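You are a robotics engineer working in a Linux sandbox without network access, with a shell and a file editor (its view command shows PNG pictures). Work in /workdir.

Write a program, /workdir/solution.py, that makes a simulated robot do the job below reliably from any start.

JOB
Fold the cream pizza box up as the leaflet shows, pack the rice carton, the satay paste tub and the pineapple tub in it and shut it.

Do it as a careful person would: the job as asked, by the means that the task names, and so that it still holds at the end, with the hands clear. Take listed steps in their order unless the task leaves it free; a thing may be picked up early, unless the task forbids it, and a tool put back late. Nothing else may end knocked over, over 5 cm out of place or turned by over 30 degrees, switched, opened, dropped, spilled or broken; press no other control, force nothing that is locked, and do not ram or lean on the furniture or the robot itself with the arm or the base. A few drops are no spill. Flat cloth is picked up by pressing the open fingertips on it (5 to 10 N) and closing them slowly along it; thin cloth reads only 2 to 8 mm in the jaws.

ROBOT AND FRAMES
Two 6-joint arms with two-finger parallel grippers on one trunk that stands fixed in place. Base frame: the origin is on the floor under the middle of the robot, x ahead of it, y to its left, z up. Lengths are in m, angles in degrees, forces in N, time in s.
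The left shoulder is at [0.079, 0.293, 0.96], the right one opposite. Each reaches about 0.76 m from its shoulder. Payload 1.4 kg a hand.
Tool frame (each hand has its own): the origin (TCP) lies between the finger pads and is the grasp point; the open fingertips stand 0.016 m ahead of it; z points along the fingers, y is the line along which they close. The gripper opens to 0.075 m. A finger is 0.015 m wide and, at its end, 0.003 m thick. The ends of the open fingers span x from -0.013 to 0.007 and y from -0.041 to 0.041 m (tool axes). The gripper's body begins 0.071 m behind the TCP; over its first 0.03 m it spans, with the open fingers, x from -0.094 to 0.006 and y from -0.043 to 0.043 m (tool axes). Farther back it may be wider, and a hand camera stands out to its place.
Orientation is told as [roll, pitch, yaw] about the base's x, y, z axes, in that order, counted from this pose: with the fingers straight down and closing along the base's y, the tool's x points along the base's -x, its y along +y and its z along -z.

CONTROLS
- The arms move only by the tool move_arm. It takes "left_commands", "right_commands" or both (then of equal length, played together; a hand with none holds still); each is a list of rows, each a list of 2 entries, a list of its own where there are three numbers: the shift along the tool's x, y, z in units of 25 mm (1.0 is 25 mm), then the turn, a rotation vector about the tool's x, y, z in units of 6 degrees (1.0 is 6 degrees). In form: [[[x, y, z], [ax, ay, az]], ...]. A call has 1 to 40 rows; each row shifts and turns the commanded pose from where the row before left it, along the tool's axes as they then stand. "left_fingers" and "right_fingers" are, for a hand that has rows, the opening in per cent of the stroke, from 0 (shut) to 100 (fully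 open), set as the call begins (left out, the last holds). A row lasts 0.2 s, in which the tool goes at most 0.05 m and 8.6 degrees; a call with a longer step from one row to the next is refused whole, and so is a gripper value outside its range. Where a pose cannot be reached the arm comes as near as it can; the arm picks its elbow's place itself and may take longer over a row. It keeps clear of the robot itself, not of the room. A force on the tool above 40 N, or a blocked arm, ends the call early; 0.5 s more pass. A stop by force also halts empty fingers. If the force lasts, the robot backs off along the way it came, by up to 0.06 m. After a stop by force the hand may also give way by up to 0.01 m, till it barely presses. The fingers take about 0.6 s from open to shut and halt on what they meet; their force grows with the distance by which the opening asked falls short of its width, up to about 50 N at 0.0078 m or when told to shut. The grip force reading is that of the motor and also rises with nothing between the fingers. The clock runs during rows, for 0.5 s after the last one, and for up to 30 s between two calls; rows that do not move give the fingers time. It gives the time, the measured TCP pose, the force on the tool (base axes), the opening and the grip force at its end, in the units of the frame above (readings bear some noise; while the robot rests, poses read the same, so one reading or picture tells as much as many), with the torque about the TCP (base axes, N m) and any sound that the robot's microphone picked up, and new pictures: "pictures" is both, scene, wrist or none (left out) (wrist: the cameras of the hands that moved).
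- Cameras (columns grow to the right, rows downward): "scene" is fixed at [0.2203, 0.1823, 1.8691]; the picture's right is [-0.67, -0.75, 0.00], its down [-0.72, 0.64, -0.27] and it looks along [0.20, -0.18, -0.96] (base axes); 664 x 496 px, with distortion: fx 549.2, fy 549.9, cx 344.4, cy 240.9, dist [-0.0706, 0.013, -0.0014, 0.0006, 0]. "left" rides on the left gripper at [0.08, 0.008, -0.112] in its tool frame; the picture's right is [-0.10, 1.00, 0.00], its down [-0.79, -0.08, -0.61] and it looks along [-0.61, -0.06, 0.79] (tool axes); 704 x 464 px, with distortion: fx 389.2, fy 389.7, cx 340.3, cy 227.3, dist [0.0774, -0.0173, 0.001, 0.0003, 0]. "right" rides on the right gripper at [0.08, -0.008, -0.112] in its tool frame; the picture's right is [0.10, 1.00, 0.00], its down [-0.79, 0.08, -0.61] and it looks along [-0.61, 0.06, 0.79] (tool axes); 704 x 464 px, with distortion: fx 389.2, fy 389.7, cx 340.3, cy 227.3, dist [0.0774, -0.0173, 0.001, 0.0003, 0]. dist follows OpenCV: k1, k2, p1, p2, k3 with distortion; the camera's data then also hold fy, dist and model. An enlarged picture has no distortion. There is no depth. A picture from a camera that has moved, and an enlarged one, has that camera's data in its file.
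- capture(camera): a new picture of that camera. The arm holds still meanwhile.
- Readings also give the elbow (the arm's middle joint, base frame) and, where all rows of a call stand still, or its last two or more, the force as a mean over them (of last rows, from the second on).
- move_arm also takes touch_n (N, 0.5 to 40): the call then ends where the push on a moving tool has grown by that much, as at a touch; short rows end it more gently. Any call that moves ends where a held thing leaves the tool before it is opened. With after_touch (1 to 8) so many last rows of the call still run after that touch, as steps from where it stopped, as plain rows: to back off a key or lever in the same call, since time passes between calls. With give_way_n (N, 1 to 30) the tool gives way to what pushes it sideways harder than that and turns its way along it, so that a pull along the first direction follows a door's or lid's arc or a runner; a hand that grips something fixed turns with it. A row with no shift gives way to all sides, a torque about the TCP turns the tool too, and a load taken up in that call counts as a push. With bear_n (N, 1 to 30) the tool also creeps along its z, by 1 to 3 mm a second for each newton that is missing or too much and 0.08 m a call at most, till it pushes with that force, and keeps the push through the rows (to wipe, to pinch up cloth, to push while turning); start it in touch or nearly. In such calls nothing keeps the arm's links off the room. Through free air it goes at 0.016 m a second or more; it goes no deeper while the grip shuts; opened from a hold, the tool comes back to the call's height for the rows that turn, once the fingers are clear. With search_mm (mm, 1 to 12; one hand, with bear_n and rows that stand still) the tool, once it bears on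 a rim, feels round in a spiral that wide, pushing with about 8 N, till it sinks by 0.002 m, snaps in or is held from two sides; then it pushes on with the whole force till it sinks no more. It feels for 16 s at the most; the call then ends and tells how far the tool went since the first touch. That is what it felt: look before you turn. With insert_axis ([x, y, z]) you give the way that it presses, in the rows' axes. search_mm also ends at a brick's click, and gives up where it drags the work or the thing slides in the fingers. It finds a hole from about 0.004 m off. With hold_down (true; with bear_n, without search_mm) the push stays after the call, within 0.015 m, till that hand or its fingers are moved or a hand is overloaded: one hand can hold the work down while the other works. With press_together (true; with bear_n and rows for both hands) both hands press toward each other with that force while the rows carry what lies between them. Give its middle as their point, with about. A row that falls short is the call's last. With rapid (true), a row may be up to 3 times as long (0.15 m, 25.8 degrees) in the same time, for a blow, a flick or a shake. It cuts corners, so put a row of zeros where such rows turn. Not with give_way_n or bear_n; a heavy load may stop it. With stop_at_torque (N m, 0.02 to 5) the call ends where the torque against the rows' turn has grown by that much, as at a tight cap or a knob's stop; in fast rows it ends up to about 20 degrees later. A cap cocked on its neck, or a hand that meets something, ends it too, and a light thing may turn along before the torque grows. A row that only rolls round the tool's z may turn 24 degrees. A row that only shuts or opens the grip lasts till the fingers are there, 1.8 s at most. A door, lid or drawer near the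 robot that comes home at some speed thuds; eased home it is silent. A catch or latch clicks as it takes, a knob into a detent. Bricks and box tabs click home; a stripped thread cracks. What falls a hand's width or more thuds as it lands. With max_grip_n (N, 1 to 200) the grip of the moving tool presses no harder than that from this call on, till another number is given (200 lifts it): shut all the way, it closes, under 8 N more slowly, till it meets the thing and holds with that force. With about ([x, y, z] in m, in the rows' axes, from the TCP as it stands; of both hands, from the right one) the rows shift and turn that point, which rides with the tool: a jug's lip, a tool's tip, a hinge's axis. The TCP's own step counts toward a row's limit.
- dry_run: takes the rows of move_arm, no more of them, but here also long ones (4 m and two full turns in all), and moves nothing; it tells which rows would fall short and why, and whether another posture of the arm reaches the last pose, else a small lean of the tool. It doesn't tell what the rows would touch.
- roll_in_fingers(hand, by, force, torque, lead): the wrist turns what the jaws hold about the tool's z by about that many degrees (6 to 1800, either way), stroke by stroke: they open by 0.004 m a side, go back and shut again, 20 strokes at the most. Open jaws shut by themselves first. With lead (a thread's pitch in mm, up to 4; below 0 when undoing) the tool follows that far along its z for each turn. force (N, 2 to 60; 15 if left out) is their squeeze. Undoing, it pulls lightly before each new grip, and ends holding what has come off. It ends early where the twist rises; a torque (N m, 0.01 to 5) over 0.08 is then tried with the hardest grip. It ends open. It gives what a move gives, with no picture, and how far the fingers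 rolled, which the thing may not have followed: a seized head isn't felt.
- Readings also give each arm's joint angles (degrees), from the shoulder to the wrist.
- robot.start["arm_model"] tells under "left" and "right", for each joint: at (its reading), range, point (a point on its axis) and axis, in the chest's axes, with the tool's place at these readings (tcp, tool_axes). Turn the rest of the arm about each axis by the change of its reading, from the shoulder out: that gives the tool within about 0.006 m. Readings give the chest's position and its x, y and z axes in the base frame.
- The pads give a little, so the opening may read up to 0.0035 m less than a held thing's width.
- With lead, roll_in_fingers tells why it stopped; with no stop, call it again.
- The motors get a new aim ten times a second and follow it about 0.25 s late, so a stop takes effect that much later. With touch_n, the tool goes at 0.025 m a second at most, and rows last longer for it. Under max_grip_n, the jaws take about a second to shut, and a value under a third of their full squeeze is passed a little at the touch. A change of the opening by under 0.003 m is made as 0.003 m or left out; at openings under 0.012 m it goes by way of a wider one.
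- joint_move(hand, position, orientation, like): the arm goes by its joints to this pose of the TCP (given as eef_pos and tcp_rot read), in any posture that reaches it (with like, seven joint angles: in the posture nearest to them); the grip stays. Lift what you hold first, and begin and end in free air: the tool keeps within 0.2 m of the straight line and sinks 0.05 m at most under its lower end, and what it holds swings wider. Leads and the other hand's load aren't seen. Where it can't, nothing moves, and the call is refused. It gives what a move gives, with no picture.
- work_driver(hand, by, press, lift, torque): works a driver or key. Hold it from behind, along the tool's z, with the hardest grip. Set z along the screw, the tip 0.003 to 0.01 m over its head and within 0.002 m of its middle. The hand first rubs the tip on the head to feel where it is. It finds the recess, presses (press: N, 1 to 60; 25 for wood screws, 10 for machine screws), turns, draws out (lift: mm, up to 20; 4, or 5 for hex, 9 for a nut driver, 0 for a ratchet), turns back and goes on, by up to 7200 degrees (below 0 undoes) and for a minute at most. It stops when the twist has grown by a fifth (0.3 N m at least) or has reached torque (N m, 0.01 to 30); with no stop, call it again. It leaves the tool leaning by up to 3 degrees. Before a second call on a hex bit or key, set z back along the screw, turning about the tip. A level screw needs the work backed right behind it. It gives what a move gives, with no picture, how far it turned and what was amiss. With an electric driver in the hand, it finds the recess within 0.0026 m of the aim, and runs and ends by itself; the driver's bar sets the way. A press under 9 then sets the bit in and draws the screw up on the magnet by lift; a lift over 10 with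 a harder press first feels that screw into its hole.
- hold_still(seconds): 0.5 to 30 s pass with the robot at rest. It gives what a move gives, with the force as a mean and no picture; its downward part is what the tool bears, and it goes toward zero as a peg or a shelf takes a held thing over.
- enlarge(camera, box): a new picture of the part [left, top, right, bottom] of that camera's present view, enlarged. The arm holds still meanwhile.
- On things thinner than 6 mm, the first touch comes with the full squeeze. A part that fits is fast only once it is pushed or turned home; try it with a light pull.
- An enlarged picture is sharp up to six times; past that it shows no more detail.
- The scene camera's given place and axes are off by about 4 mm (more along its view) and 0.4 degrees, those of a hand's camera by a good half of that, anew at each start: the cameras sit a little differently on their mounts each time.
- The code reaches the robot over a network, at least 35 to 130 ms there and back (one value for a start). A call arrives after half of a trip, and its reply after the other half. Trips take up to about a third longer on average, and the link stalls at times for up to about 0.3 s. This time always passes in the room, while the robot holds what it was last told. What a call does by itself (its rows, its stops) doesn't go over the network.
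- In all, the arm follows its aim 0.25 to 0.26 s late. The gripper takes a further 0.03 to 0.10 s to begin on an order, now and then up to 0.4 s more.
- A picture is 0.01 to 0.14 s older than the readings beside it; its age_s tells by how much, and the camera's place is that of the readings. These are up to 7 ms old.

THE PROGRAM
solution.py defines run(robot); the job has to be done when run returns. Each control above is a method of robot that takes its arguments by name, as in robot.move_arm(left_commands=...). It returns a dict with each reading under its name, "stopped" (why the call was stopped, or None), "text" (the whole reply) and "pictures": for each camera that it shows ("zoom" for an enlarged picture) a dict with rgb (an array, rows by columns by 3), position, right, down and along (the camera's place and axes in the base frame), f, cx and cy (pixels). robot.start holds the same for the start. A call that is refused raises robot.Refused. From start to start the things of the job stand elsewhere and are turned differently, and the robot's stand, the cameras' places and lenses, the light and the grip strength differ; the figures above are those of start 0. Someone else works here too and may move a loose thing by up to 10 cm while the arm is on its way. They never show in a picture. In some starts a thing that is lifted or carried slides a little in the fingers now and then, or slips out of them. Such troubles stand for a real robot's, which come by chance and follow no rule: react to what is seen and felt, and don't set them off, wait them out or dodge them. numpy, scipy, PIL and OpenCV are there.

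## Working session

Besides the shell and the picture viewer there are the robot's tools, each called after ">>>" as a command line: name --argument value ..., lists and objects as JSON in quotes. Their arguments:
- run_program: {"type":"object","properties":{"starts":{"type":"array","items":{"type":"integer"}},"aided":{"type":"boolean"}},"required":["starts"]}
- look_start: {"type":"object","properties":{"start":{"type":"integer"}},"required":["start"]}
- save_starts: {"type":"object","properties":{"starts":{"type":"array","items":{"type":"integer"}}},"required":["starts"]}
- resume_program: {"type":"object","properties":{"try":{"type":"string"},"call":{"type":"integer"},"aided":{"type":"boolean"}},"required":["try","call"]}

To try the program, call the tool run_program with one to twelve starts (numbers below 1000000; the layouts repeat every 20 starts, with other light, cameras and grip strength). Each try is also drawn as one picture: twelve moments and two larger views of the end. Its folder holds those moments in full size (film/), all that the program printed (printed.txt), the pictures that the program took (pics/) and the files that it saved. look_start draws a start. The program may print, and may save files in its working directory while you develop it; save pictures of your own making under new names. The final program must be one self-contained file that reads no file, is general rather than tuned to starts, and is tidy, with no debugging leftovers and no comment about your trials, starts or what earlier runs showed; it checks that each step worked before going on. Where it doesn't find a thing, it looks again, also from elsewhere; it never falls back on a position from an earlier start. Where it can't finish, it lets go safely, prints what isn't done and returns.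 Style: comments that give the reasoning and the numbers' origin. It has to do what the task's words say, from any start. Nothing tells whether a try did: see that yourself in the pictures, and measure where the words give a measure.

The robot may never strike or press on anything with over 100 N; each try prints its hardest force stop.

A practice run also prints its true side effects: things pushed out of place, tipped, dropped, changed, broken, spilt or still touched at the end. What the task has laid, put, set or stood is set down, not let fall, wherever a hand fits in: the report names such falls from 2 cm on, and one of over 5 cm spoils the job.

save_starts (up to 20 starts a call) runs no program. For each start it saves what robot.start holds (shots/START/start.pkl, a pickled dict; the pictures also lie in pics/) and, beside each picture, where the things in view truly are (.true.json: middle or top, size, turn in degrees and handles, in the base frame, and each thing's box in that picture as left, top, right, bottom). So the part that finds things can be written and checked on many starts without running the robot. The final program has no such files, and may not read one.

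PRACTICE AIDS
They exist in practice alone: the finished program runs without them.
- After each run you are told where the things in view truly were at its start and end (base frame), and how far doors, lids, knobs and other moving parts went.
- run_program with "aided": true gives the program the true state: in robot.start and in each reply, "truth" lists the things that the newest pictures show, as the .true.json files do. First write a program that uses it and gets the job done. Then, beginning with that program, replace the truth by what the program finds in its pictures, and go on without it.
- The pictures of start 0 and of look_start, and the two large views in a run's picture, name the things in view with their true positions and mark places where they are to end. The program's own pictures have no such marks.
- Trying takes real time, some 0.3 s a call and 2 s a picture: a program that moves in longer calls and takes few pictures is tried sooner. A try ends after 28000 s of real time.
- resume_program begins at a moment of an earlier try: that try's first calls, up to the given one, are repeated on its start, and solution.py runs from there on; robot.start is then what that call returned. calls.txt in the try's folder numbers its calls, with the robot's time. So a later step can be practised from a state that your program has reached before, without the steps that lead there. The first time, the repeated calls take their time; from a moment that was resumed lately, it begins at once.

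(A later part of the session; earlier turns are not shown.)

```bash
cd /workdir; cat src/h_bench.py src/f_room.py
```

```text
# ------------------------------------------------------------------------------------------ moving and looking

class Bench:
    """The robot with all that it knows: the room, the box and its own errors."""

    def __init__(self, robot):
        self.rig, self.room, self.box = Rig(robot), Room(), None
        self.left, self.right = self.arms = self.rig.arms
        self.rng = np.random.default_rng(0)
        self.scene, self.scene_errors = Camera.told(robot.start['pictures']['scene']), np.zeros(6)
        self.rests = {arm: rest_aim(arm.side, self.scene.position) for arm in self.arms}
        self.tints, self.sightings, self.guesses = {}, [], []
        self.grip = self.held_at = self.carrier = None      # how and where the tray is held; the arm with a thing in it
        self.mounts = {arm: carried(Camera.told(robot.start['pictures'][arm.name]), arm.read_pose(),
                                    (np.zeros(3), np.eye(3))) for arm in self.arms}
        self.fingers = {arm: mount.cover(hand_solids(np.zeros(3), np.eye(3), STROKE), 10)
                        for arm, mount in self.mounts.items()}

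    def card(self):
        """Where card stands up, or may do so as far as is known."""
        return np.vstack([NO_LOAD] + [box.raised() for box in [self.box] + self.guesses if box])

    def go(self, arm, aim, opening, load=NO_LOAD):
        """Takes an arm through the air to an aim, and checks that it has arrived. A fast arm cuts corners, so the
        pieces close to the card are straight and slow."""
        arm.trim = np.zeros(6)
        space = Space(arm, self.room, self.card(), opening, load)
        start, end = (None if len(load) else space.standoff(*at) for at in
                      ((arm.now(), arm.read('finger_gap')), (aim, opening)))
        if start:
            arm.move(start, step=0.02)
        for last_try in (False, True):
            if not arm.in_step:
                arm.get_in_step()
            over = end or aim
            corners = self.route(arm, ik(arm.side, over.p, over.R)[0], opening, load)
            try:
                arm.move(*paced(arm.side, corners)[:-1], over, opening=None if len(load) else opening, step=0.049)
                now = arm.now()
                if norm(now.p - over.p) < 0.02 and norm(turned(now.R, over.R)) < 5:
                    break
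                arm.in_step = False
                raise OutOfReach(f'the {arm.name} arm has not arrived')
            except OutOfReach:
                if last_try:
                    raise
        if end:
            arm.move(aim, step=0.02)

    def make_room(self, way):
        """Sends the other arm to rest if it is idle and near any posture of this way."""
        other = way.arm.other
        if not other.busy and arms_gap(way.bodies[:, :, None], other.bodies()).min() < ROOMY:
            with self.staying(way.arm):
                self.rest(other)

    def approach(self, way):
        way.arm.used.append(ik(way.arm.side, way.aims[0].p, way.aims[0].R)[0])
        self.make_room(way)
        self.go(way.arm, way.hover, way.opening)

    def route(self, arm, goal, opening, load):
        """A clear way for an arm; the other one, if idle and in the way, is sent to rest."""
        for last_try in (arm.other.busy, True):
            space = Space(arm, self.room, self.card(), opening, load)
            if last_try or arms_gap(Posture(arm.side, goal).capsules(opening), space.other).min() > ROOMY:
                corners = space.route(np.clip(arm.joints(), Q_MIN, Q_MAX), goal, self.rng)
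                if corners is not None:
                    return corners
            if last_try:
                raise OutOfReach(f'no clear way for the {arm.name} arm')
            with self.staying(arm):
                self.rest(arm.other)

    def rest(self, arm):
        self.go(arm, self.rests[arm], STROKE)

    @staticmethod
    @contextmanager
    def staying(arm):
        was, arm.busy = arm.busy, True
        try:
            yield
        finally:
            arm.busy = was

    def take(self, arm=None, of=None):
        """A picture from an arm's camera, or from the scene camera, enlarged to the points of."""
        name, robot = arm.name if arm else 'scene', self.rig.robot
        if of is None:
            picture = robot.capture(camera=name)['pictures'][name]
        else:
            pixels, size = self.scene.nudged(self.scene_errors).project(of), self.scene.size
            half = size * min(((np.ptp(pixels, axis=0) + 40) / size).max(), 1) / 2
            middle = np.clip((pixels.min(0) + pixels.max(0)) / 2, half, size - half)
            part = np.r_[middle - half, middle + half].astype(int).tolist()
            picture = robot.enlarge(camera=name, box=part)['pictures']['zoom']
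        shot, solids = Shot(picture, arm), [TRUNK]
        for each in self.arms:
            posture, gap = Posture(each.side, each.joints()), each.read('finger_gap')
            solids += hand_solids(posture.p, posture.R, gap, 1 if each is arm else len(PALM))
            solids += [(ends[:, None] + radius * block(*[(-1, 1)] * 3)).reshape(-1, 3) for ends, radius, link in
                       zip(posture.capsules(gap), CAPSULE_RADIUS, CAPSULE_LINK) if link != 3 and each is not arm]
        view = View(shot.camera(arm.errors if arm else self.scene_errors), solids, self.tints.get(name))
        view.shot, self.tints[name] = shot, view.tint
        return view

    def viewpoints(self, arm, points, reach=(0.2, 0.4), height=0.0):
        """Clear postures from which the arm's camera sees the points; how well (to 1); where the camera then is."""
        a, b, c, d, e, f = self.rng.random((6, 2500))
        mount, steep = self.mounts[arm], col(35 + 53 * a)
        sight = heading(360 * b) * cosd(steep) - UP * sind(steep)
        eye = points.mean(0) - sight * col(np.interp(c, (0, 1), reach))
        # The fingers hide the picture's lower part, so the middle of the points is put above that of the picture.
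        R = axes(sight, heading(360 * d)) @ turn(np.c_[-22 * e, 30 * f - 15, 0 * e]) @ mount.R.T
        p = eye - R @ mount.position
        q, margin = ik(arm.side, p, R)
        keep = (margin > 8) & (p[:, 2] > TABLE + height) & (R[:, 2, 2] < -0.3)
        p, R, q, eye = p[keep], R[keep], q[keep], eye[keep]
        keep = Space(arm, self.room, self.card(), STROKE).measure(q)[0].min(1) > ROOMY + 0.005
        p, R, q, eye = p[keep], R[keep], q[keep], eye[keep]
        points = points[::len(points) // 60 + 1]
        pixels, rays = mount.project((points - p[:, None]) @ R), points - eye[:, None]
        column, row = np.moveaxis(np.clip(pixels.astype(int), 0, mount.size - 1), -1, 0)
        seen = mount.sees(pixels, 15) & ~self.fingers[arm][row, column] & (unit(rays)[..., 2] < -0.4)
        if self.box:
            seen &= ~self.box.hides(eye[:, None], points + 0 * rays)
        return q, (seen * np.minimum(0.28 / norm(rays), 1)).mean(1), eye

    def visit(self, arm, q):
        posture = Posture(arm.side, q)
        self.go(arm, Aim(posture.p, posture.R), STROKE)
        return self.take(arm)

    def glance(self, arm, points, unlike=(), **options):
        """A picture of the points from a good place close by, not in the scene camera's way nor like these views."""
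        q, worth, eye = self.viewpoints(arm, points, **options)
        if not len(q):
            return self.take(arm)
        middle, arm_beads = points.mean(0), beads(Posture(arm.side, q).capsules(STROKE))
        in_the_way = segment_gap(arm_beads, arm_beads, middle, self.scene.position).min(1)
        worth = worth - 0.008 * (abs(q - arm.joints()) / PACE).max(1) - 1.5 * np.maximum(0.14 - in_the_way, 0)
        for view in unlike:
            worth -= 0.5 * np.maximum(1 - norm(unit(eye - middle) - unit(view.camera.position - middle)) / 0.7, 0)
        for best in np.argsort(-worth)[:3]:
            with suppress(OutOfReach):
                return self.visit(arm, q[best])
        return self.take(arm)

    def tour(self, arm, points, count):
        """Pictures of the points from postures as unlike each other as may be."""
        q, worth, _ = self.viewpoints(arm, points, (0.22, 0.5), 0.11)
        good = np.argsort(-worth)[:max(30, (worth > 0.6 * worth.max(initial=0)).sum())]
        chosen = list(good[:1])
        while 0 < len(chosen) < count:
            unlike = norm((q[good, None] - q[chosen]) / [30, 30, 30, 30, 25, 70]).min(1)
            chosen.append(good[np.argmax(unlike * worth[good])])
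        views = []
        while chosen:
            chosen.sort(key=lambda k: -(abs(q[k] - arm.joints()) / PACE).max())
            with suppress(OutOfReach):
                views.append(self.visit(arm, q[chosen.pop()]))
        return views

    def find_blank(self):
        """Searches the table for the flat blank: with the scene camera, and with the hands' if that leaves doubt."""
        for arm in sorted(self.arms, key=lambda arm: -arm.side * arm.command[0][1]):
            self.rest(arm)
        views = [self.take()]
        for arm in (self.left, self.right, self.left, None):
            box, score = seek_box(views, Box(WORKPLACE), 180, 0.45)
            if score > 0.6 or not arm:      # a blank in full view scores 0.8, other light things under 0.5
                break
            area = WORKPLACE.at(block((-100, 0, 100), 80 + 120 * arm.side + A([-120, 0, 120]), (0,)))
            views.append(self.glance(arm, area, views[1:], reach=(0.35, 0.5), height=0.15))
        self.box = blank_in(views[0], box)

    def calibrate(self, count, rough):
        """Both arms tour the flat blank; the errors are then fitted to these and all earlier sightings of it."""
        rim = np.vstack([self.box.at(name, flat[~crease]) for name, (flat, _, crease) in EDGES.items()])
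        for arm in self.arms:
            self.rest(arm)
        views = [self.take(of=rim)]
        for arm in self.arms:
            views += self.tour(arm, rim, count)
            self.rest(arm)
        views.append(self.take(of=rim))
        before, after = (blank_in(view, seek_box([view], self.box, 21, 0.12)[0]) for view in (views[0], views[-1]))
        if norm(before.cloud() - after.cloud()).max() > 0.005:
            raise Setback('the blank was moved while it was being measured')
        for first in (rough, False):
            found = [(view.shot, self.box.frame, sight_blank(view, self.box, first)) for view in views]
            found = [(shot, frame, *sight) for shot, frame, sight in found if sight]
            if min(sum(sighting[0].arm is arm for sighting in found) for arm in self.arms) < count / 2:
                raise Setback('the hands do not see the blank where it was thought to be')
            errors, frames = fit_errors(self.rig, self.sightings + found)
            self.box = Box(frames[-1])
            for view in views:
                view.camera = view.shot.camera(errors[view.shot.arm])
        self.left.errors, self.right.errors, self.scene_errors = errors[self.left], errors[self.right], errors[None]
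        self.sightings += found
        return views

    def find_room(self, views):
        views.append(self.take())
        for attempt in range(4):
            missing = self.room.survey(views, self.box)
            if attempt and not missing:
                break
            board = self.room.board or Frame(0.42, -0.2, 0)
            views.append(self.glance(self.right, board.at(block((-70, 0, 70), (-120, -60, 0, 60, 120), (30,))), views[-1:]))
        else:
            raise GiveUp('finding the ' + ' and '.join(missing))
        for item in self.room.items:
            item.frame = self.room.board
            if not any(self.spot(item, view, 0.2) for view in views[::-1][:3]):
                item.frame = None

    def spot(self, item, view, within):
        score, frame = item.seek(view, item.frame.origin, within, item.foot)
        if score > 0.5:
            item.frame = frame
        return score > 0.5

    def find(self, item):
        raise GiveUp('finding the ' + item.name)

    def confirm(self, arm):
        """Checks, just before a hand comes down, that the box still is where it was seen."""
        if not self.grip:
            seen = self.track([self.take(arm), self.take(of=self.box.cloud())], self.box, None)
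            if norm(seen.cloud(['base']) - self.box.cloud(['base'])).max() > 0.007:
                self.box = seen
                raise Setback('the box has been moved')

    def views_of(self, box, names):
        """Pictures of the named panels: two from the hands that are free, and the scene camera's."""
        points = np.vstack([box.at(name, EDGES[name][0]) for name in names])
        free, views = [arm for arm in self.arms if not arm.busy], []
        free.sort(key=lambda arm: -arm.now().point[2])
        for arm in (free * 2)[:2]:
            views.append(self.glance(arm, points, views))
        return views + [self.take(of=box.cloud())]

    def track(self, views, box, doubts):
        """The box as these views have it. With doubts None, only its place is in question."""
        ranges = [{name: (low, high) for name, (low, _, high) in doubt.items()} for doubt in doubts or ()]
        best, far = fit_box(views, box, ranges), box if self.grip else seek_box(views, box, 30, 0.13)[0]
        if norm(far.cloud() - best.cloud()).max() > 0.008 and not self.grip:
            other = fit_box(views, far, ranges)
            best = other if agreement(views, other) > max(agreement(views, best) + 0.04, 0.45) else best
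        return best if doubts is None else mended(views, best)

    def look(self, *doubts):
        """Measures the box anew. A doubt gives, for a crease that has just been bent or for two in a row, the least,
        the expected and the greatest angle."""
        low, self.box, high = (self.box.bent({name: angles[k] for doubt in doubts for name, angles in doubt.items()})
                               for k in range(3))
        self.guesses = [low, high]
        names = [member for doubt in doubts for member in family(next(iter(doubt)))]
        for least in (0.5, 0.45, 0.35):     # a true fit scores 0.55 to 0.95, a false one under 0.3
            views = self.views_of(self.box, names + ['side-', 'side+', 'front', 'back'] if names else CREASES)
            seen = self.track(views, self.box, doubts)
            if agreement(views, seen) > least:
                self.box, self.guesses = seen, []
                return
            self.search()
        raise GiveUp('finding the box')

    def search(self):
        """Finds the box roughly, anywhere near and however folded, in the scene camera's picture."""
        for arm in self.arms:
            if not arm.busy:
                with suppress(OutOfReach):
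                    self.rest(arm)
        far = self.box if self.grip else seek_box([self.take()], self.box, 45, 0.2)[0]
        views = [self.take(of=np.vstack([self.box.cloud(), far.cloud()]))]
        seen = max((mended(views, fit_box(views, box, [])) for box in (self.box, far)),
                   key=lambda box: agreement(views, box))
        if agreement(views, seen) > 0.4:
            self.box = seen

    def look_afresh(self):
        self.search()
        self.look()


# ---------------------------------------------------------------------------------------------------- the room

class Chart:
    """A square of the table as cells seen from above, for finding things that may be anywhere in it."""

    def __init__(self, middle, half, cell):
        self.cell, self.middle, offsets = cell, A(middle[:2]), np.arange(-half, half + 1e-6, cell)
        self.xy = self.middle + np.stack(np.meshgrid(offsets, offsets, indexing='ij'), -1)

    def read(self, view, image, height):
        return view.read(image, view.camera.project(np.dstack([self.xy, np.full(self.xy.shape[:2], height)])))

    def fused(self, views, image_of, height):
        """The mean over the views that see each cell; nil where none does."""
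        total = sum(self.read(view, image_of(view) * view.open, height) for view in views)
        return total / np.maximum(sum(self.read(view, view.open, height) for view in views), 0.5)

    def patch(self, shapes, grow=0.0):
        """Mask of these convex outlines (m, about its middle), or of a ring of this width round them."""
        size = int((max(abs(shape[:, :2]).max() for shape in shapes) + grow) / self.cell) + 2
        inside = np.zeros((2 * size + 1,) * 2, np.uint8)
        for shape in shapes:
            corners = ((shape[:, 1::-1] / self.cell + size) * 16).round().astype(np.int32)
            cv2.fillConvexPoly(inside, cv2.convexHull(corners), 1, shift=4)
        return (inside == 0) & (cv2.distanceTransform(1 - inside, cv2.DIST_L2, 3) <= grow / self.cell) if grow else inside

    def mean(self, signal, shapes, ring=0.0):
        """For each cell, the signal's mean under the shapes (or the ring round them) when they are put there."""
        patch = self.patch(shapes, ring).astype(np.float32)
        return cv2.filter2D(signal, -1, patch / patch.sum(), borderType=cv2.BORDER_CONSTANT)

    def within(self, distance):
        return norm(self.xy - self.middle) < distance

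    def best(self, score_at, yaws, allowed):
        """The best score in the maps that score_at gives for each yaw, and its place, to a fraction of a cell."""
        allowed = np.pad(allowed[1:-1, 1:-1], 1)
        score, yaw = max(((score_at(yaw), yaw) for yaw in yaws), key=lambda tried: tried[0][allowed].max())
        i, j = np.unravel_index(np.where(allowed, score, -9).argmax(), score.shape)
        shift = [np.clip((c - a) / (2 * max(2 * b - a - c, 1e-6)), -0.5, 0.5)
                 for a, b, c in (score[i - 1:i + 2, j], score[i, j - 1:j + 2])]
        return float(score[i, j]), Frame(*self.xy[i, j] + self.cell * A(shift), yaw)


def strip(x, y, yaw):
    return block(x, y, (0,)) @ turn(UP, yaw).T


def seek_box(views, box, swing, within):
    """Finds the box, folded as it is, within this distance and turn of where it was. Returns it and a score to 1."""
    chart, level = Chart(box.frame.place, min(within + 0.36, 0.7), 0.004), TABLE + CARD / 1000
    signals = [chart.read(view, 1.0 * view.card - view.table, level) for view in views]

    def score_at(yaw):
        solids, total = box.put(box.frame.moved(dyaw=yaw)).solids(), 0
        for view, signal in zip(views, signals):
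            eye = view.camera.position
            shadows = [(eye + (s - eye) * col((eye[2] - level) / np.maximum(eye[2] - s[:, 2], (eye[2] - level) / 2)))
                       [:, :2] - chart.middle for s in solids]
            total = total + chart.mean(signal, shadows) - chart.mean(signal, shadows, 0.025)
        return total / (2 * len(views))

    score, found = chart.best(score_at, np.arange(-swing, swing + 1, 3), chart.within(within))
    return box.put(Frame(*found.place + [0, 0, *box.frame.place[2:]])), score


def blank_in(view, box):
    """The flat blank, moved by up to a centimetre so that it fits this view."""
    return refine([view], box, {}, (0.01, 0.01, 3, 0), (0, 0), (8, 5, 3, 2), shades=False)[0]


class Item:
    """A thing to pack. It is found by the white label on its top, and told from the others by the hue round it."""

    def __init__(self, name, size, label, rim, spot):
        self.name, self.size, self.label, self.rim, self.spot = name, A(size), label, A(rim), spot
        self.round = size[0] == size[1]
        self.frame, self.foot, self.packed = None, TABLE + BOARD_SIZE[2], False

    def spot_in(self, box):
        """Its frame and the height of its foot once it is packed."""
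        return Frame(*box.frame.at(*self.spot, 0)[:2], box.frame.place[2]), TABLE + CARD / 1000

    def outline(self, frame, foot, levels):
        """Points round it, were it standing there; the levels run from 0 at its foot to 2 at its top."""
        ring = heading(np.arange(0, 360, 45))[:, :2] if self.round else block((-1, 0, 1), (-1, 1), (0,))[:, :2]
        return frame.at(500 * self.size * A([(x, y, z) for x, y in ring for z in levels])) + UP * (foot - TABLE)

    def seek(self, view, near, within, foot):
        """Its place in one view, were it standing at the height foot, and a score up to 1."""
        chart, top = Chart(near, within + 0.07, 0.002), foot + self.size[2]
        blue, seen = chart.read(view, view.light + view.hue[..., 1], top), chart.read(view, view.open, top)
        hue = chart.read(view, view.hue, top)

        def score_at(yaw):
            label = [self.label @ turn(UP, yaw).T]
            contrast = chart.mean(blue, label) - chart.mean(blue, label, 0.005)
            off_hue = np.maximum(norm(chart.mean(hue, label) - LABEL_HUE) - 0.1, 0) * 4 + \
                np.maximum(norm(chart.mean(hue, label, 0.005) - self.rim) - 0.25, 0) * 3
            return np.tanh(contrast / 0.7) - off_hue - 2 * np.maximum(0.95 - chart.mean(seen, label, 0.005), 0)

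        allowed = chart.within(within)
        score, frame = chart.best(score_at, [0] if self.round else np.arange(0, 180, 6), allowed)
        return (score, frame) if self.round else chart.best(score_at, frame.place[2] + np.arange(-4, 5), allowed)


# Sizes (m) and hues as the pictures show them. The spots (box frame, mm) leave 16 mm or more between the things.
BOARD_SIZE, LEAFLET_SIZE, LEAFLET_LEAN = A([0.15, 0.25, 0.009]), A([0.193, 0.42, 0.265]), 20
TUB_LABEL = heading(np.arange(0, 360, 15)) * 0.0185
ITEMS = [('rice carton', (0.11, 0.05, 0.03), block((-0.047, 0.047), (-0.018, 0.018), (0,)), (-0.1, -0.25), (0, 38)),
         ('satay paste tub', (0.052, 0.052, 0.033), TUB_LABEL, (0.48, -0.05), (-34, -30)),
         ('pineapple tub', (0.052, 0.052, 0.033), TUB_LABEL, (0.4, -0.85), (34, -30))]


def block_gap(points, frame, size, foot=TABLE):
    """Distance of points from an upright block."""
    beyond = abs(frame.local(points) / 1000 - UP * (foot - TABLE + size[2] / 2)) - size / 2
    return norm(np.maximum(beyond, 0)) + np.minimum(beyond.max(-1), 0)


class Room:
    """What lies round the box. Edge and leaflet are frames whose x points away from the robot."""

    def __init__(self):
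        self.edge = self.board = None
        self.leaflet = Frame(0.46, 0, 0)        # till it is seen, the arms keep to the near part of their reach
        self.items = [Item(*item) for item in ITEMS]

    def survey(self, views, blank):
        """Finds the table's near edge, the leaflet's foot and the board; returns what is still missing."""
        chart = Chart((0.5, 0.05), 0.6, 0.004)
        table = np.max([chart.read(view, view.table & view.open, TABLE) for view in views], 0)
        paper = chart.fused(views, lambda view: 1.0 - view.like(BOARD_HUE, 0.11) - 2.0 * view.table, TABLE)
        flat = blank.frame.local(np.dstack([chart.xy, np.full(table.shape, TABLE)]))
        paper[np.max([panel.depth(flat) for panel in PANELS.values()], 0) > -6] = -0.5
        wood = chart.fused(views, lambda view: 1.0 * view.like(BOARD_HUE, 0.11) - view.table, TABLE + BOARD_SIZE[2])

        def edge(yaw):
            return chart.mean(table, [strip((0, 0.04), (-0.35, 0.35), yaw)]) - \
                3 * chart.mean(table, [strip((-0.06, -0.004), (-0.35, 0.35), yaw)])

        def leaflet(yaw):       # paper behind the line, table in front of it and at both its ends
            half = LEAFLET_SIZE[1] / 2
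            ends = [strip((0, 0.03), (s * (half + 0.02), s * (half + 0.05)), yaw) for s in (-1, 1)]
            return 0.5 * chart.mean(paper, [strip((0.002, 0.04), (-half, half), yaw)]) - \
                0.3 * chart.mean(paper, [strip((-0.03, -0.002), (-half, half), yaw)]) - 0.2 * chart.mean(paper, ends)

        def board(yaw):         # the floor is wooden too, but there the wood goes on beyond the outline
            outline = [strip(*np.outer(BOARD_SIZE[:2], (-0.5, 0.5)), yaw)]
            return (chart.mean(wood, outline) - chart.mean(np.maximum(wood, 3 * wood), outline, 0.015)) / 2

        missing, ahead = [], chart.xy[..., 0]       # the wall behind the table is beyond reach, and is left out
        for name, score_at, yaws, allowed, least in (
                ('edge', edge, np.arange(-3, 4), ahead < 0.45, 0.2),
                ('leaflet', leaflet, np.arange(-24, 25, 1.5), (ahead > 0.4) & (ahead < 0.85), 0.55),
                ('board', board, np.arange(0, 180, 3), chart.within(0.55), 0.4)):
            score, frame = chart.best(score_at, yaws, allowed)
            if score > least:
                setattr(self, name, frame)
            else:
                missing.append(name)
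        return missing

    def gap(self, points, but=None):
        """Distance of points from the leaflet (taken as endless sideways), the board and the things but one."""
        x, _, z = np.moveaxis(self.leaflet.local(points) / 1000, -1, 0)
        gaps = [np.maximum(z * sind(LEAFLET_LEAN) - x * cosd(LEAFLET_LEAN), z - LEAFLET_SIZE[2])]
        gaps += [block_gap(points, self.board, BOARD_SIZE)] if self.board else []
        gaps += [block_gap(points, item.frame, item.size, item.foot) for item in self.items
                 if item.frame and item is not but and not item.packed]
        return np.min(gaps, 0)

    def box_gap(self, box):
        """Least distance of the box from all that, and from the trunk's plate."""
        points = box.cloud()
        return min(self.gap(points).min(), block_gap(points, Frame(0, 0, 0), A([0.33, 0.9, 0.07]), 0.8).min())

    def inside(self, points):
        """How far points lie inside the table's edge."""
        return self.edge.local(points)[..., 0] / 1000
```

```bash
cd /workdir; cat src/m_pack.py; sed -n '/^def held_plan/,$p' src/l_lid.py
```

```text
# ------------------------------------------------------------------------------------------- packing and shutting

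GRASP_HEIGHT = 0.013        # of the fingertips over what a thing stands on, m
GRASP_LEANS = (-10, 0, 10, 18, 25, 32, 40)      # with the camera's side lowered, the fingers' broad side clears the walls


def grasps(bench, arm, item, box, packed):
    """Ways to have a thing between the fingers, where it stands now or at its spot in the box; and a number for each
    that tells how the thing then sits in the hand."""
    frame, foot = item.spot_in(box) if packed else (item.frame, item.foot)
    lean, along, across, azimuth = grid(GRASP_LEANS, (0,) if item.round else (0, -0.02, 0.02),
                                        (0,) if packed else (0, -0.008, 0.008),
                                        range(0, 360, 15 if item.round and not packed else 180))
    side = heading(frame.place[2] + azimuth)
    points = frame.origin + UP * (foot - TABLE + GRASP_HEIGHT) + side * col(along) + np.cross(UP, side) * col(across)
    ways = Ways(arm, bench.room, axes(-UP * col(cosd(lean)) - side * col(sind(lean)), side), TIP, points[:, None],
                NO_FORCE, 0.06 * abs(lean - 25) + 40 * abs(along) + 250 * abs(across),
                item.size[1] + 0.008 if packed else STROKE, 0.07 * UP, (0, 0.07 * UP), box.raised(), clear=0.001, but=item)
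    return ways, (lean + along)[ways.numbers]


def plan_pack(bench, box, item):
    """Taking and putting with the thing sitting alike in the hand, so that it stays upright. The left hand has the
    lid in its way, and is asked only if the right one can't."""
    for arm in (bench.right, bench.left) if item.frame else ():
        (takes, taken), (puts, put) = (grasps(bench, arm, item, box, packed) for packed in (False, True))
        rolls = [ik(arm.side, ways.poses[0][:, 0], ways.poses[1][:, 0])[0][:, 5] for ways in (takes, puts)]
        cost = np.where(col(taken) == put, col(takes.cost) + puts.cost + 0.02 * abs(col(rolls[0]) - rolls[1]), np.inf)
        if cost.min(initial=np.inf) < np.inf:
            i, j = np.unravel_index(cost.argmin(), cost.shape)
            return takes[i], puts[j]
    raise NoWay(f'the {item.name} is out of reach')


def in_reach(bench, item, frame):
    """Whether the thing could be packed from there."""
    now, item.frame = item.frame, frame
    try:
        return bool(plan_pack(bench, bench.box, item))
    except NoWay:
        return False
    finally:
        item.frame = now


def fetch(bench, item):
    """Drags a thing that no grasp reaches to where one does, under the shut fingertips."""
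    here, lift = item.frame, UP * (item.foot - TABLE)
    R, lean, _ = upright_hands(here, (0, 15, 30, 45), range(0, 360, 45), range(0, 360, 30))
    top, sides = here.origin + lift + UP * item.size[2], item.outline(here, item.foot, (1,))
    for shift in (far * heading(toward) for far in (0.035, 0.06, 0.09) for toward in range(0, 360, 45)):
        if min(bench.room.gap(sides + shift, item).min(), bench.room.inside(top + shift) - 0.03) > 0.005 and \
                all(in_reach(bench, item, here.moved(*share * shift[:2])) for share in (1, 0.7)):
            with suppress(NoWay):
                way = cheapest(*(Ways(arm, bench.room, R, TIP, A([top, top + shift]), 2 * unit(shift) - 4 * UP,
                                      0.05 * lean, leave=(-1, 0.04 * UP), card=bench.box.raised(), but=item)
                                 for arm in bench.arms))
                break
    else:
        raise GiveUp(f'reaching the {item.name}')
    arm, (first, last) = way.arm, way.aims
    bench.approach(way)
    arm.move(first.off(0.008 * UP))
    arm.settle(1)
    arm.move(first.off(force=-4 * UP), step=0.004)
    arm.lead([last], most=7)
    arm.move(last.off(), way.exit, step=0.01)
    item.frame = here.moved(*shift[:2])


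def pack(bench, item):
    if not item.frame:
        bench.find(item)
    for _ in range(4):      # the hand's camera has the last word on where the thing is
        if not in_reach(bench, item, item.frame):
            fetch(bench, item)
        take, put = plan_pack(bench, bench.box, item)
        before = item.frame
        bench.approach(take)
        if not bench.spot(item, bench.take(take.arm), 0.04):
            bench.find(item)
        if norm(item.frame.origin - before.origin) < 0.015:
            break
    else:
        raise Setback(f'the {item.name} was not where it had been seen')
    take, put = plan_pack(bench, bench.box, item)
    arm, aim = take.arm, take.aims[0]
    if norm(turned(arm.aim.R, take.hover.R)) > 12 or norm(arm.aim.p - take.hover.p) > 0.04:
        bench.approach(take)
    bench.make_room(put)
    arm.move(aim.off(0.033 * UP))
    arm.settle()
    arm.move(aim, step=0.01)
    arm.settle(1)
    if abs(arm.grip(0.0, max_grip_n=15) - item.size[1]) > 0.007:
        raise Setback(f'the {item.name} is not between the fingers')
    item.frame, bench.carrier = None, arm
    arm.move(take.exit, step=0.02)
    (frame, foot), aim = item.spot_in(bench.box), put.aims[0]
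    bench.go(arm, put.hover, item.size[1], (item.outline(frame, foot, (0, 2)) - aim.p) @ aim.R)
    bench.confirm(arm)
    arm.move(aim.off(0.05 * UP))
    arm.settle()
    arm.move(aim.off(0.004 * UP), step=0.01)
    arm.settle(1)
    arm.move(aim.off(force=-2 * UP), step=0.004)
    arm.grip(float(arm.read('finger_gap')) + 0.008, aim.off(), 2, max_grip_n=200)
    item.frame, item.foot, bench.carrier = frame, foot, None
    arm.move(put.exit, step=0.015)
    if not bench.spot(item, bench.take(arm), 0.04):
        bench.find(item)


# While the flap is tucked in: the lid's inclination, the y (mm) of the fingertip and its push (N). The flap springs
# out to 68 degrees and passes behind the front wall from 97 on. Pushed at its very edge that takes 3 N, about what the
# box bears without sliding; so the fingertip keeps just above the wall, and the edge slides down the fingers' flank.
TUCK = A([(162, -106, 0), (162, -86, 1), (162.5, -74, 2.5), (165, -73, 3), (168, -74, 3)], float)
OVER_WALL = 54
STOP = -91      # y (mm) of shut fingertips that touch the front wall from outside


def lowering(box):
    """Rows of the back wall's and the lid's angle, how far from the lid's hinge it is pushed (mm) and how hard (N).
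    The back wall has to be upright before the wings come down, or they jam on the back ears. A fresh lid's crease is
    stiff enough for that; one that has been bent before is first pushed close to its hinge."""
    back, lid = box['back'], box['lid']
    if lid < 22:
        keys = [(back, lid, 151, 0.3), (max(back, 80), lid + 9, 105, 1.5), (90, lid + 20, 90, 2)]
    else:
        keys = [(back, lid, 14, 0.5), (90, min(lid + 4, 58), 14, 5)]
    keys = A(keys + [(90, TUCK[0, 0] - 90, 90, 2)], float)
    rows = [np.linspace(a, b, int(max(abs(b - a)[:2].sum() / 5, abs(b - a)[2] / 12)) + 1, endpoint=False)
            for a, b in zip(keys, keys[1:])]
    return np.vstack(rows + [(90, inclination - 90, 90, 2) for inclination in [*TUCK[:, 0], 173, 181]])


def plan_shut(bench, box):
    """The left fingertips push the lid. The right ones stop the box from sliding, and then tuck the flap in."""
    frame, (back, lid, lever, force) = box.frame, lowering(box).T
    lowered = box.bent({'back': back, 'lid': lid})
    flank = (163 - lever) * np.tan(np.radians(np.maximum(0, 63 - back - lid)))      # meets a low lid's edge first
    points, inward = lowered.at('lid', np.c_[25 + 0 * lever, 131.5 + lever, -2 - flank]), lowered.along('lid', UP)
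    left = Pads(-frame.ey, 0.0, (45,), (0, 15))
    R = turn(frame.ex, np.interp(back + lid, (110, 155), (0, 23))) @ left.R[:, None]    # end on, the pads do not slip
    pushes = Ways(bench.left, bench.room, R, TIP, points, inward * col(force), 0.2 * left.lean, 0.0,
                  -0.01 * inward[0] - 0.06 * left.R[:, :, 2], (-1, 0.04 * UP))
    points = frame.at([(-15, STOP, 28), (-15, -106, 36)] + [(-15, y, OVER_WALL) for y in TUCK[:, 1]])
    forces = frame.ey * col(np.r_[0, 0, TUCK[:, 2]])
    right = Pads(frame.ey, 0.0, (30,), (0, 15, 30))
    tucks = Ways(bench.right, bench.room, right.R, TIP, points, forces, 0.1 * right.lean, 0.0,
                 0.04 * UP - 0.008 * frame.ey, (-1, 0.03 * (UP - frame.ey)))
    options = [(pushes.cost[i] + tucks.cost[j], i, j) for i, push in enumerate(pushes.bodies)
               for j, tuck in enumerate(tucks.bodies) if arms_gap(push, tuck[:, 1:2]).min() > 0.005 and
               arms_gap(push[:, -len(TUCK) - 3:-3], tuck[:, 3:-1]).min() > 0.005]
    if not options:
        raise NoWay('the two hands find no room to shut the lid')
    cost, i, j = min(options)
    push = pushes[i]
    push.cost = cost
    return push, tucks[j]


def plan_end(bench, box, _):
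    """The plan for shutting, for a place where the box can also be packed."""
    push, _ = plan_shut(bench, box)
    for item in bench.room.items:
        try:
            push.cost += sum(way.cost for way in plan_pack(bench, box, item)) / 2
        except NoWay:
            push.cost += 8 + cheapest(grasps(bench, bench.right, item, box, True)[0]).cost
    return push,


def shut(bench):
    push, tuck = plan_shut(bench, bench.box)
    left, right, ey, first = bench.left, bench.right, bench.box.frame.ey, len(push.aims) - len(TUCK) - 2
    stop = tuck.aims[0]
    bench.approach(tuck)
    bench.confirm(right)
    right.move(stop.off(-0.006 * ey))
    right.settle()
    right.move(stop.off(force=0.5 * ey), step=0.005)
    with bench.staying(right):
        bench.approach(push)
    left.move(push.hover.back(-0.06))
    left.settle(1)
    for k in range(0, first, 4):
        aims = push.aims[k:min(k + 4, first)]
        bench.rig.move({left: aims, right: [stop.off(force=ey * max(0.5, -0.7 * aims[-1].force @ ey))]}, {}, 0.012)
        if left.catch_up(5) > 0.025:
            raise Setback('the lid jams')
    right.move(stop.off(force=1.5 * ey))
    slid = ey * np.clip((right.now().point - stop.point) @ ey, -0.012, 0.004)
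    right.trim = np.zeros(6)
    right.move(tuck.aims[1].off(slid), step=0.015)
    for on_lid, on_flap in zip(push.aims[first:], tuck.aims[2:]):
        aims = {left: [on_lid.off(slid, on_lid.force - 0.4 * on_flap.force)], right: [on_flap.off(slid, on_flap.force)]}
        for _ in range(3):
            bench.rig.move(aims, {}, 0.01)
            if max(left.catch_up(7), right.catch_up(4)) < 0.003:
                break
    if (on_flap.point + slid - right.now().point) @ ey > 0.007:     # pressed now, the flap would be bent outward
        raise Setback('the flap does not give way')
    # The flap's edge may now stand on the wall, if the box has slid, or the lid may rest on the fingers' flank. So the
    # fingertip first pushes harder and then draws back, while the lid is pressed more and more.
    on_lid, left.trim = push.aims[-2], np.zeros(6)
    for press, depth, force in ((5, 0, 4), (7, 0.004, 5.5), (11, 0, 3), (12, -0.005, 0)):
        bench.rig.move({left: [on_lid.off(slid, -press * UP - 0.4 * force * ey)],
                        right: [on_flap.off(slid + depth * ey, force * ey)]}, {}, 0.008, 1)
        if left.now().point[2] < on_lid.point[2] + 0.005:
            break
    else:
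        raise Setback('the flap does not go in')
    right.trim = np.zeros(6)
    bench.rig.move({left: [on_lid.off(slid, -5 * UP)], right: [right.now().off(-0.012 * ey), tuck.exit]}, {}, 0.01)
    left.lead([push.aims[-1].off(slid, -4 * UP - ey)], 0.0015, most=9)
    bench.rig.wait(3)
    left.move(push.aims[-1].off(slid), push.exit, step=0.008)
    bench.box = bench.box.bent({'flap': 90.0})
    bench.look({'back': (10, 89, 92), 'lid': (0, 90, 97)})
def held_plan(bench, plan, yaws=LID_YAWS, tilts=(0,), left_leeway=None):
    """The plan for a step on the held tray, which is first gripped anew and taken elsewhere if need be."""
    if bench.grip and norm(bench.box.frame.local(bench.held_at.at(0, -83, 0)) - [0, -83, 0]) > 20:
        let_go(bench)
    for grip in dict.fromkeys([bench.grip or GRIPS[0], *GRIPS]):
        start = bench.held_at if grip == bench.grip else Frame(*bench.box.frame.place[:3])
        with suppress(NoWay):
            goal = station(bench, bench.box.put(start), grip, plan, yaws, tilts, left_leeway)
            break
    else:
        raise NoWay('there is no place for the tray where the arms can do it')
    if grip != bench.grip:
        let_go(bench)
        take_tray(bench, grip)
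    if goal is not start:
        carry(bench, goal)
    return plan(bench, bench.box, grip)


def take_tray(bench, grip):
    way = cheapest(holding(bench, [bench.box.frame], grip))
    arm, aim = way.arm, way.aims[0]
    bench.approach(way)
    bench.confirm(arm)
    arm.move(aim.off(0.032 * UP))
    arm.settle()
    arm.move(aim.off(), step=0.01)
    if not 0.006 < arm.grip(0.0, max_grip_n=30) < 0.016:        # the double wall is 10 mm thick
        raise Setback('the front wall is not between the fingers')
    arm.move(aim, step=0.01)
    arm.busy, bench.grip, bench.held_at = True, grip, bench.box.frame


def carry(bench, goal):
    frames = carry_frames(bench, bench.box.put(bench.held_at), goal, bench.grip)
    way = cheapest(holding(bench, frames, bench.grip))
    swept = cKDTree(np.vstack([bench.box.put(frame).raised() for frame in frames[::2]]))
    if (swept.query(beads(bench.left.bodies()[0]))[0] - BEAD_RADIUS).min() < ROOMY:
        bench.rest(bench.left)
    bench.make_room(way)
    way.arm.move(*[aim.off(0.001 * UP) for aim in way.aims])
    way.arm.settle()
    way.arm.move(way.aims[-1])
    bench.box, bench.held_at = bench.box.put(goal), goal
    bench.look()


def let_go(bench):
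    if bench.grip:
        if bench.held_at.place[3]:
            carry(bench, Frame(*bench.held_at.place[:3]))
        way = cheapest(holding(bench, [bench.held_at], bench.grip))
        way.arm.move(way.aims[0].off())
        way.arm.grip(0.03, max_grip_n=200)
        way.arm.move(way.exit, step=0.015)
        way.arm.busy, bench.grip = False, None
        bench.look()


def lid_rise(box):
    """The angle by which the flap's edge stands up about the back wall's crease."""
    _, y, z = box.frame.local(box.at('flap', (0, 331, 1.5)))
    return np.degrees(np.arctan2(z - 1.5, y - 86.5))


def plan_lid(bench, box, grip):
    """A pad takes the flap's edge from below, and leads the lid past upright."""
    frame, start = box.frame, lid_rise(box)
    angles = np.r_[start, start + 2, steps(start + 5, 106, 7)]
    lifted = box.bent({'back': np.minimum(angles, 90), 'lid': np.maximum(angles - 90, 0), 'flap': 0.0})
    _, along, normal = np.moveaxis(lifted.placed('flap')[0], -1, 0)
    pads = Pads(-frame.ey, 0.035, (16,), (0, 15, 30))
    R, over = turn(frame.ex, -0.28 * (angles - start)) @ pads.R[:, None], col(np.clip((angles - 70) / 20, 0, 1))
    points = lifted.at('flap', (0, 331, 1)) + 0.014 * (R[..., 2] * (1 - over) - along * over)
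    forces = normal * col(np.minimum(1.4, 0.12 * (angles - start))) - along * col(np.interp(angles, (30, 75), (3.5, 0)))
    sprung = int(np.searchsorted(angles, 38))
    ways = Ways(bench.left, bench.room, R, pads.tip, points, forces, 0.1 * pads.lean, 0.035,
                0.03 * UP + AWAY * frame.ey, (sprung, 0.04 * UP + AWAY * frame.ey))
    return beside_grip(bench, box, grip, ways), sprung


def raise_lid(bench):
    way, sprung = held_plan(bench, plan_lid)
    out = bench.box.frame.ey
    catch_edge(bench, way, out, False)
    way.arm.move(*way.aims[1:], step=0.012)
    ease_back(way, sprung, out)
    bench.look({'back': (0, 30, 50), 'lid': (-3, 11, 25)})


def smoothest(margins, swings):
    """For each row of margins, the lid's swing to use: far from the joints' limits, and changing slowly from nil."""
    costs = np.maximum(20 - margins, 0) ** 2 + 1e4 * (margins < 5) + 0.5 * abs(swings)
    total, came_from, columns = costs[0] + 1e6 * (swings != 0), [], np.arange(len(swings))
    for row in costs[1:]:
        options = A([total, np.r_[total[1:], 1e9] + 3, np.r_[1e9, total[:-1]] + 3])
        came_from.append(columns + A([0, 1, -1])[options.argmin(0)])
        total = row + options.min(0)
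    path = [total.argmin()]
    for row in came_from[::-1]:
        path.append(row[path[-1]])
    return A(path[::-1])


# The lid is too soft to push a wing against, so the wing is pinched from its upper end and twisted about its crease.
# The left wrist has the range for that only with the tray turned and tipped so that the lid leans toward its shoulder.
# The hand has to lean outward for the inner finger to fit into the closing fold; where that takes too much room, the
# wing is first brought half way with a straighter hand.
WING_YAWS, WING_TILTS = (45, 35, 55, 25, 65, 15, 75), (0, 10, 20)
FULL_TWIST, HALF_TWIST = (30, 168), (5, 112)        # the hand's lean, and how far the wing is bent
WING_GOOD = 80      # degrees from which a wing slides inside the side wall
WING_CLEAR = 0.04   # m by which the hand comes and goes along its fingers


def swung(box, swing):
    return box.bent({'back': box['back'] + 0.55 * swing, 'lid': box['lid'] + 0.45 * swing})


def twisting(box, s, angle, lean):
    """The fingertips' place and the tool's axes while they hold a wing at this angle."""
    across, along, normal = np.moveaxis(box.placed('lid')[0], -1, 0)
    wing = s * across * col(cosd(angle)) + normal * col(sind(angle))
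    return box.at('lid', (s * 77, 264.5, 1.5)) + 0.029 * wing, axes(-along * cosd(lean) - wing * sind(lean), -wing)


def wing_leeway(bench, box, s, lean, end):
    """A quick estimate of the left arm's leeway in a twist, for many places of the box."""
    start, *angles = np.linspace(box['wing' + MARK[s]], end, 4)
    points, R = twisting(box, s, start, lean)
    margins = [leeway(bench.left, points - back * R[..., 2], R) for back in (0, WING_CLEAR)]
    margins += [np.max([leeway(bench.left, *twisting(swung(box, swing), s, angle, lean)) for swing in (-12, 0, 12)], 0)
                for angle in angles]
    return np.min(margins, 0)


def plan_wing(bench, box, grip, s, lean, end):
    """The lid may be swung during the twist where that spares the wrist."""
    angles, swings = steps(box['wing' + MARK[s]], end, 8), np.arange(-24, 25, 6.)
    points, R = twisting(swung(box, swings), s, col(angles), lean)
    margins = leeway(bench.left, points, R)
    margins[:, [bench.room.box_gap(swung(box, swing)) < 0.008 for swing in swings]] = -20
    path = np.arange(len(angles)), smoothest(margins, swings)
    R, sprung = R[path], int(np.searchsorted(angles, 0.58 * (end - 14)))
    ways = Ways(bench.left, bench.room, R[None], TIP, points[path], NO_FORCE, 0.1 * abs(swings[path[1]]).mean(), 0.034,
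                -WING_CLEAR * R[0, :, 2], (sprung, -WING_CLEAR * R[sprung, :, 2]))
    return beside_grip(bench, box, grip, ways), sprung


def fold_wing(bench, s):
    def plan(twist):
        return held_plan(bench, lambda *at: plan_wing(*at, s, *twist), WING_YAWS, WING_TILTS,
                         lambda boxes: wing_leeway(bench, boxes, s, *twist))

    try:
        way, sprung = plan(FULL_TWIST)
    except NoWay:
        if bench.box['wing' + MARK[s]] > 45:
            raise
        way, sprung = plan(HALF_TWIST)
    pinch_card(bench, way)
    way.arm.move(*way.aims[1:], step=0.012, rest=5)
    way.arm.move(*way.aims[sprung:][::-1])
    way.arm.grip(0.026, rest=2)
    way.arm.move(way.exit, step=0.015)
    bench.look(lid_doubt(bench.box), {'wing' + MARK[s]: (-5, 75, 125)})


def lid_doubt(box, back=0.0):
    return {'back': (box['back'] - 16, box['back'] + back, box['back'] + 8),
            'lid': (box['lid'] - 6, box['lid'], box['lid'] + 6)}


def plan_flap(bench, box, grip):
    """The flap is pinched and turned over, with the lid laid back so that the wrist can follow it."""
    keys = A([[box['back'], box['lid'], box['flap']], [18, 6, max(50, box['flap'])], [14, 6, 132], [22, 10, 70]])
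    states = np.vstack([keys[:1]] + [np.linspace(a, b, int(abs(b - a).max() / 8) + 2)[1:] for a, b in zip(keys, keys[1:])])
    driven = box.bent(dict(zip(('back', 'lid', 'flap'), states.T)))
    side, lean, x = grid((-1, 1), (-40, -25, -12, 0, 12, 25, 40), (-30, 0, 30))
    z = heading(lean - 90)
    R = driven.placed('flap')[0] @ axes(z, col(side) * np.cross(UP, z))[:, None]
    points = driven.at('flap', np.c_[x, 307 + 0 * x, 1.5 + 0 * x][:, None])
    ways = Ways(bench.left, bench.room, R, TIP, points, NO_FORCE, 0.06 * abs(lean) + 0.02 * abs(x), 0.034,
                -0.06 * R[:, 0, :, 2], (-1, -0.06 * R[:, -1, :, 2]))
    return beside_grip(bench, box, grip, ways),


def fold_flap(bench):
    way, = held_plan(bench, plan_flap)
    pinch_card(bench, way)
    for first in range(1, len(way.aims), 3):
        way.arm.move(*way.aims[first:first + 3], step=0.012)
        way.arm.settle(1, 0.003)
    way.arm.grip(0.026, rest=2)
    way.arm.move(way.exit, step=0.015)
    bench.look(lid_doubt(bench.box, 21 - bench.box['back']), {'flap': (-10, 69, 110)})
```

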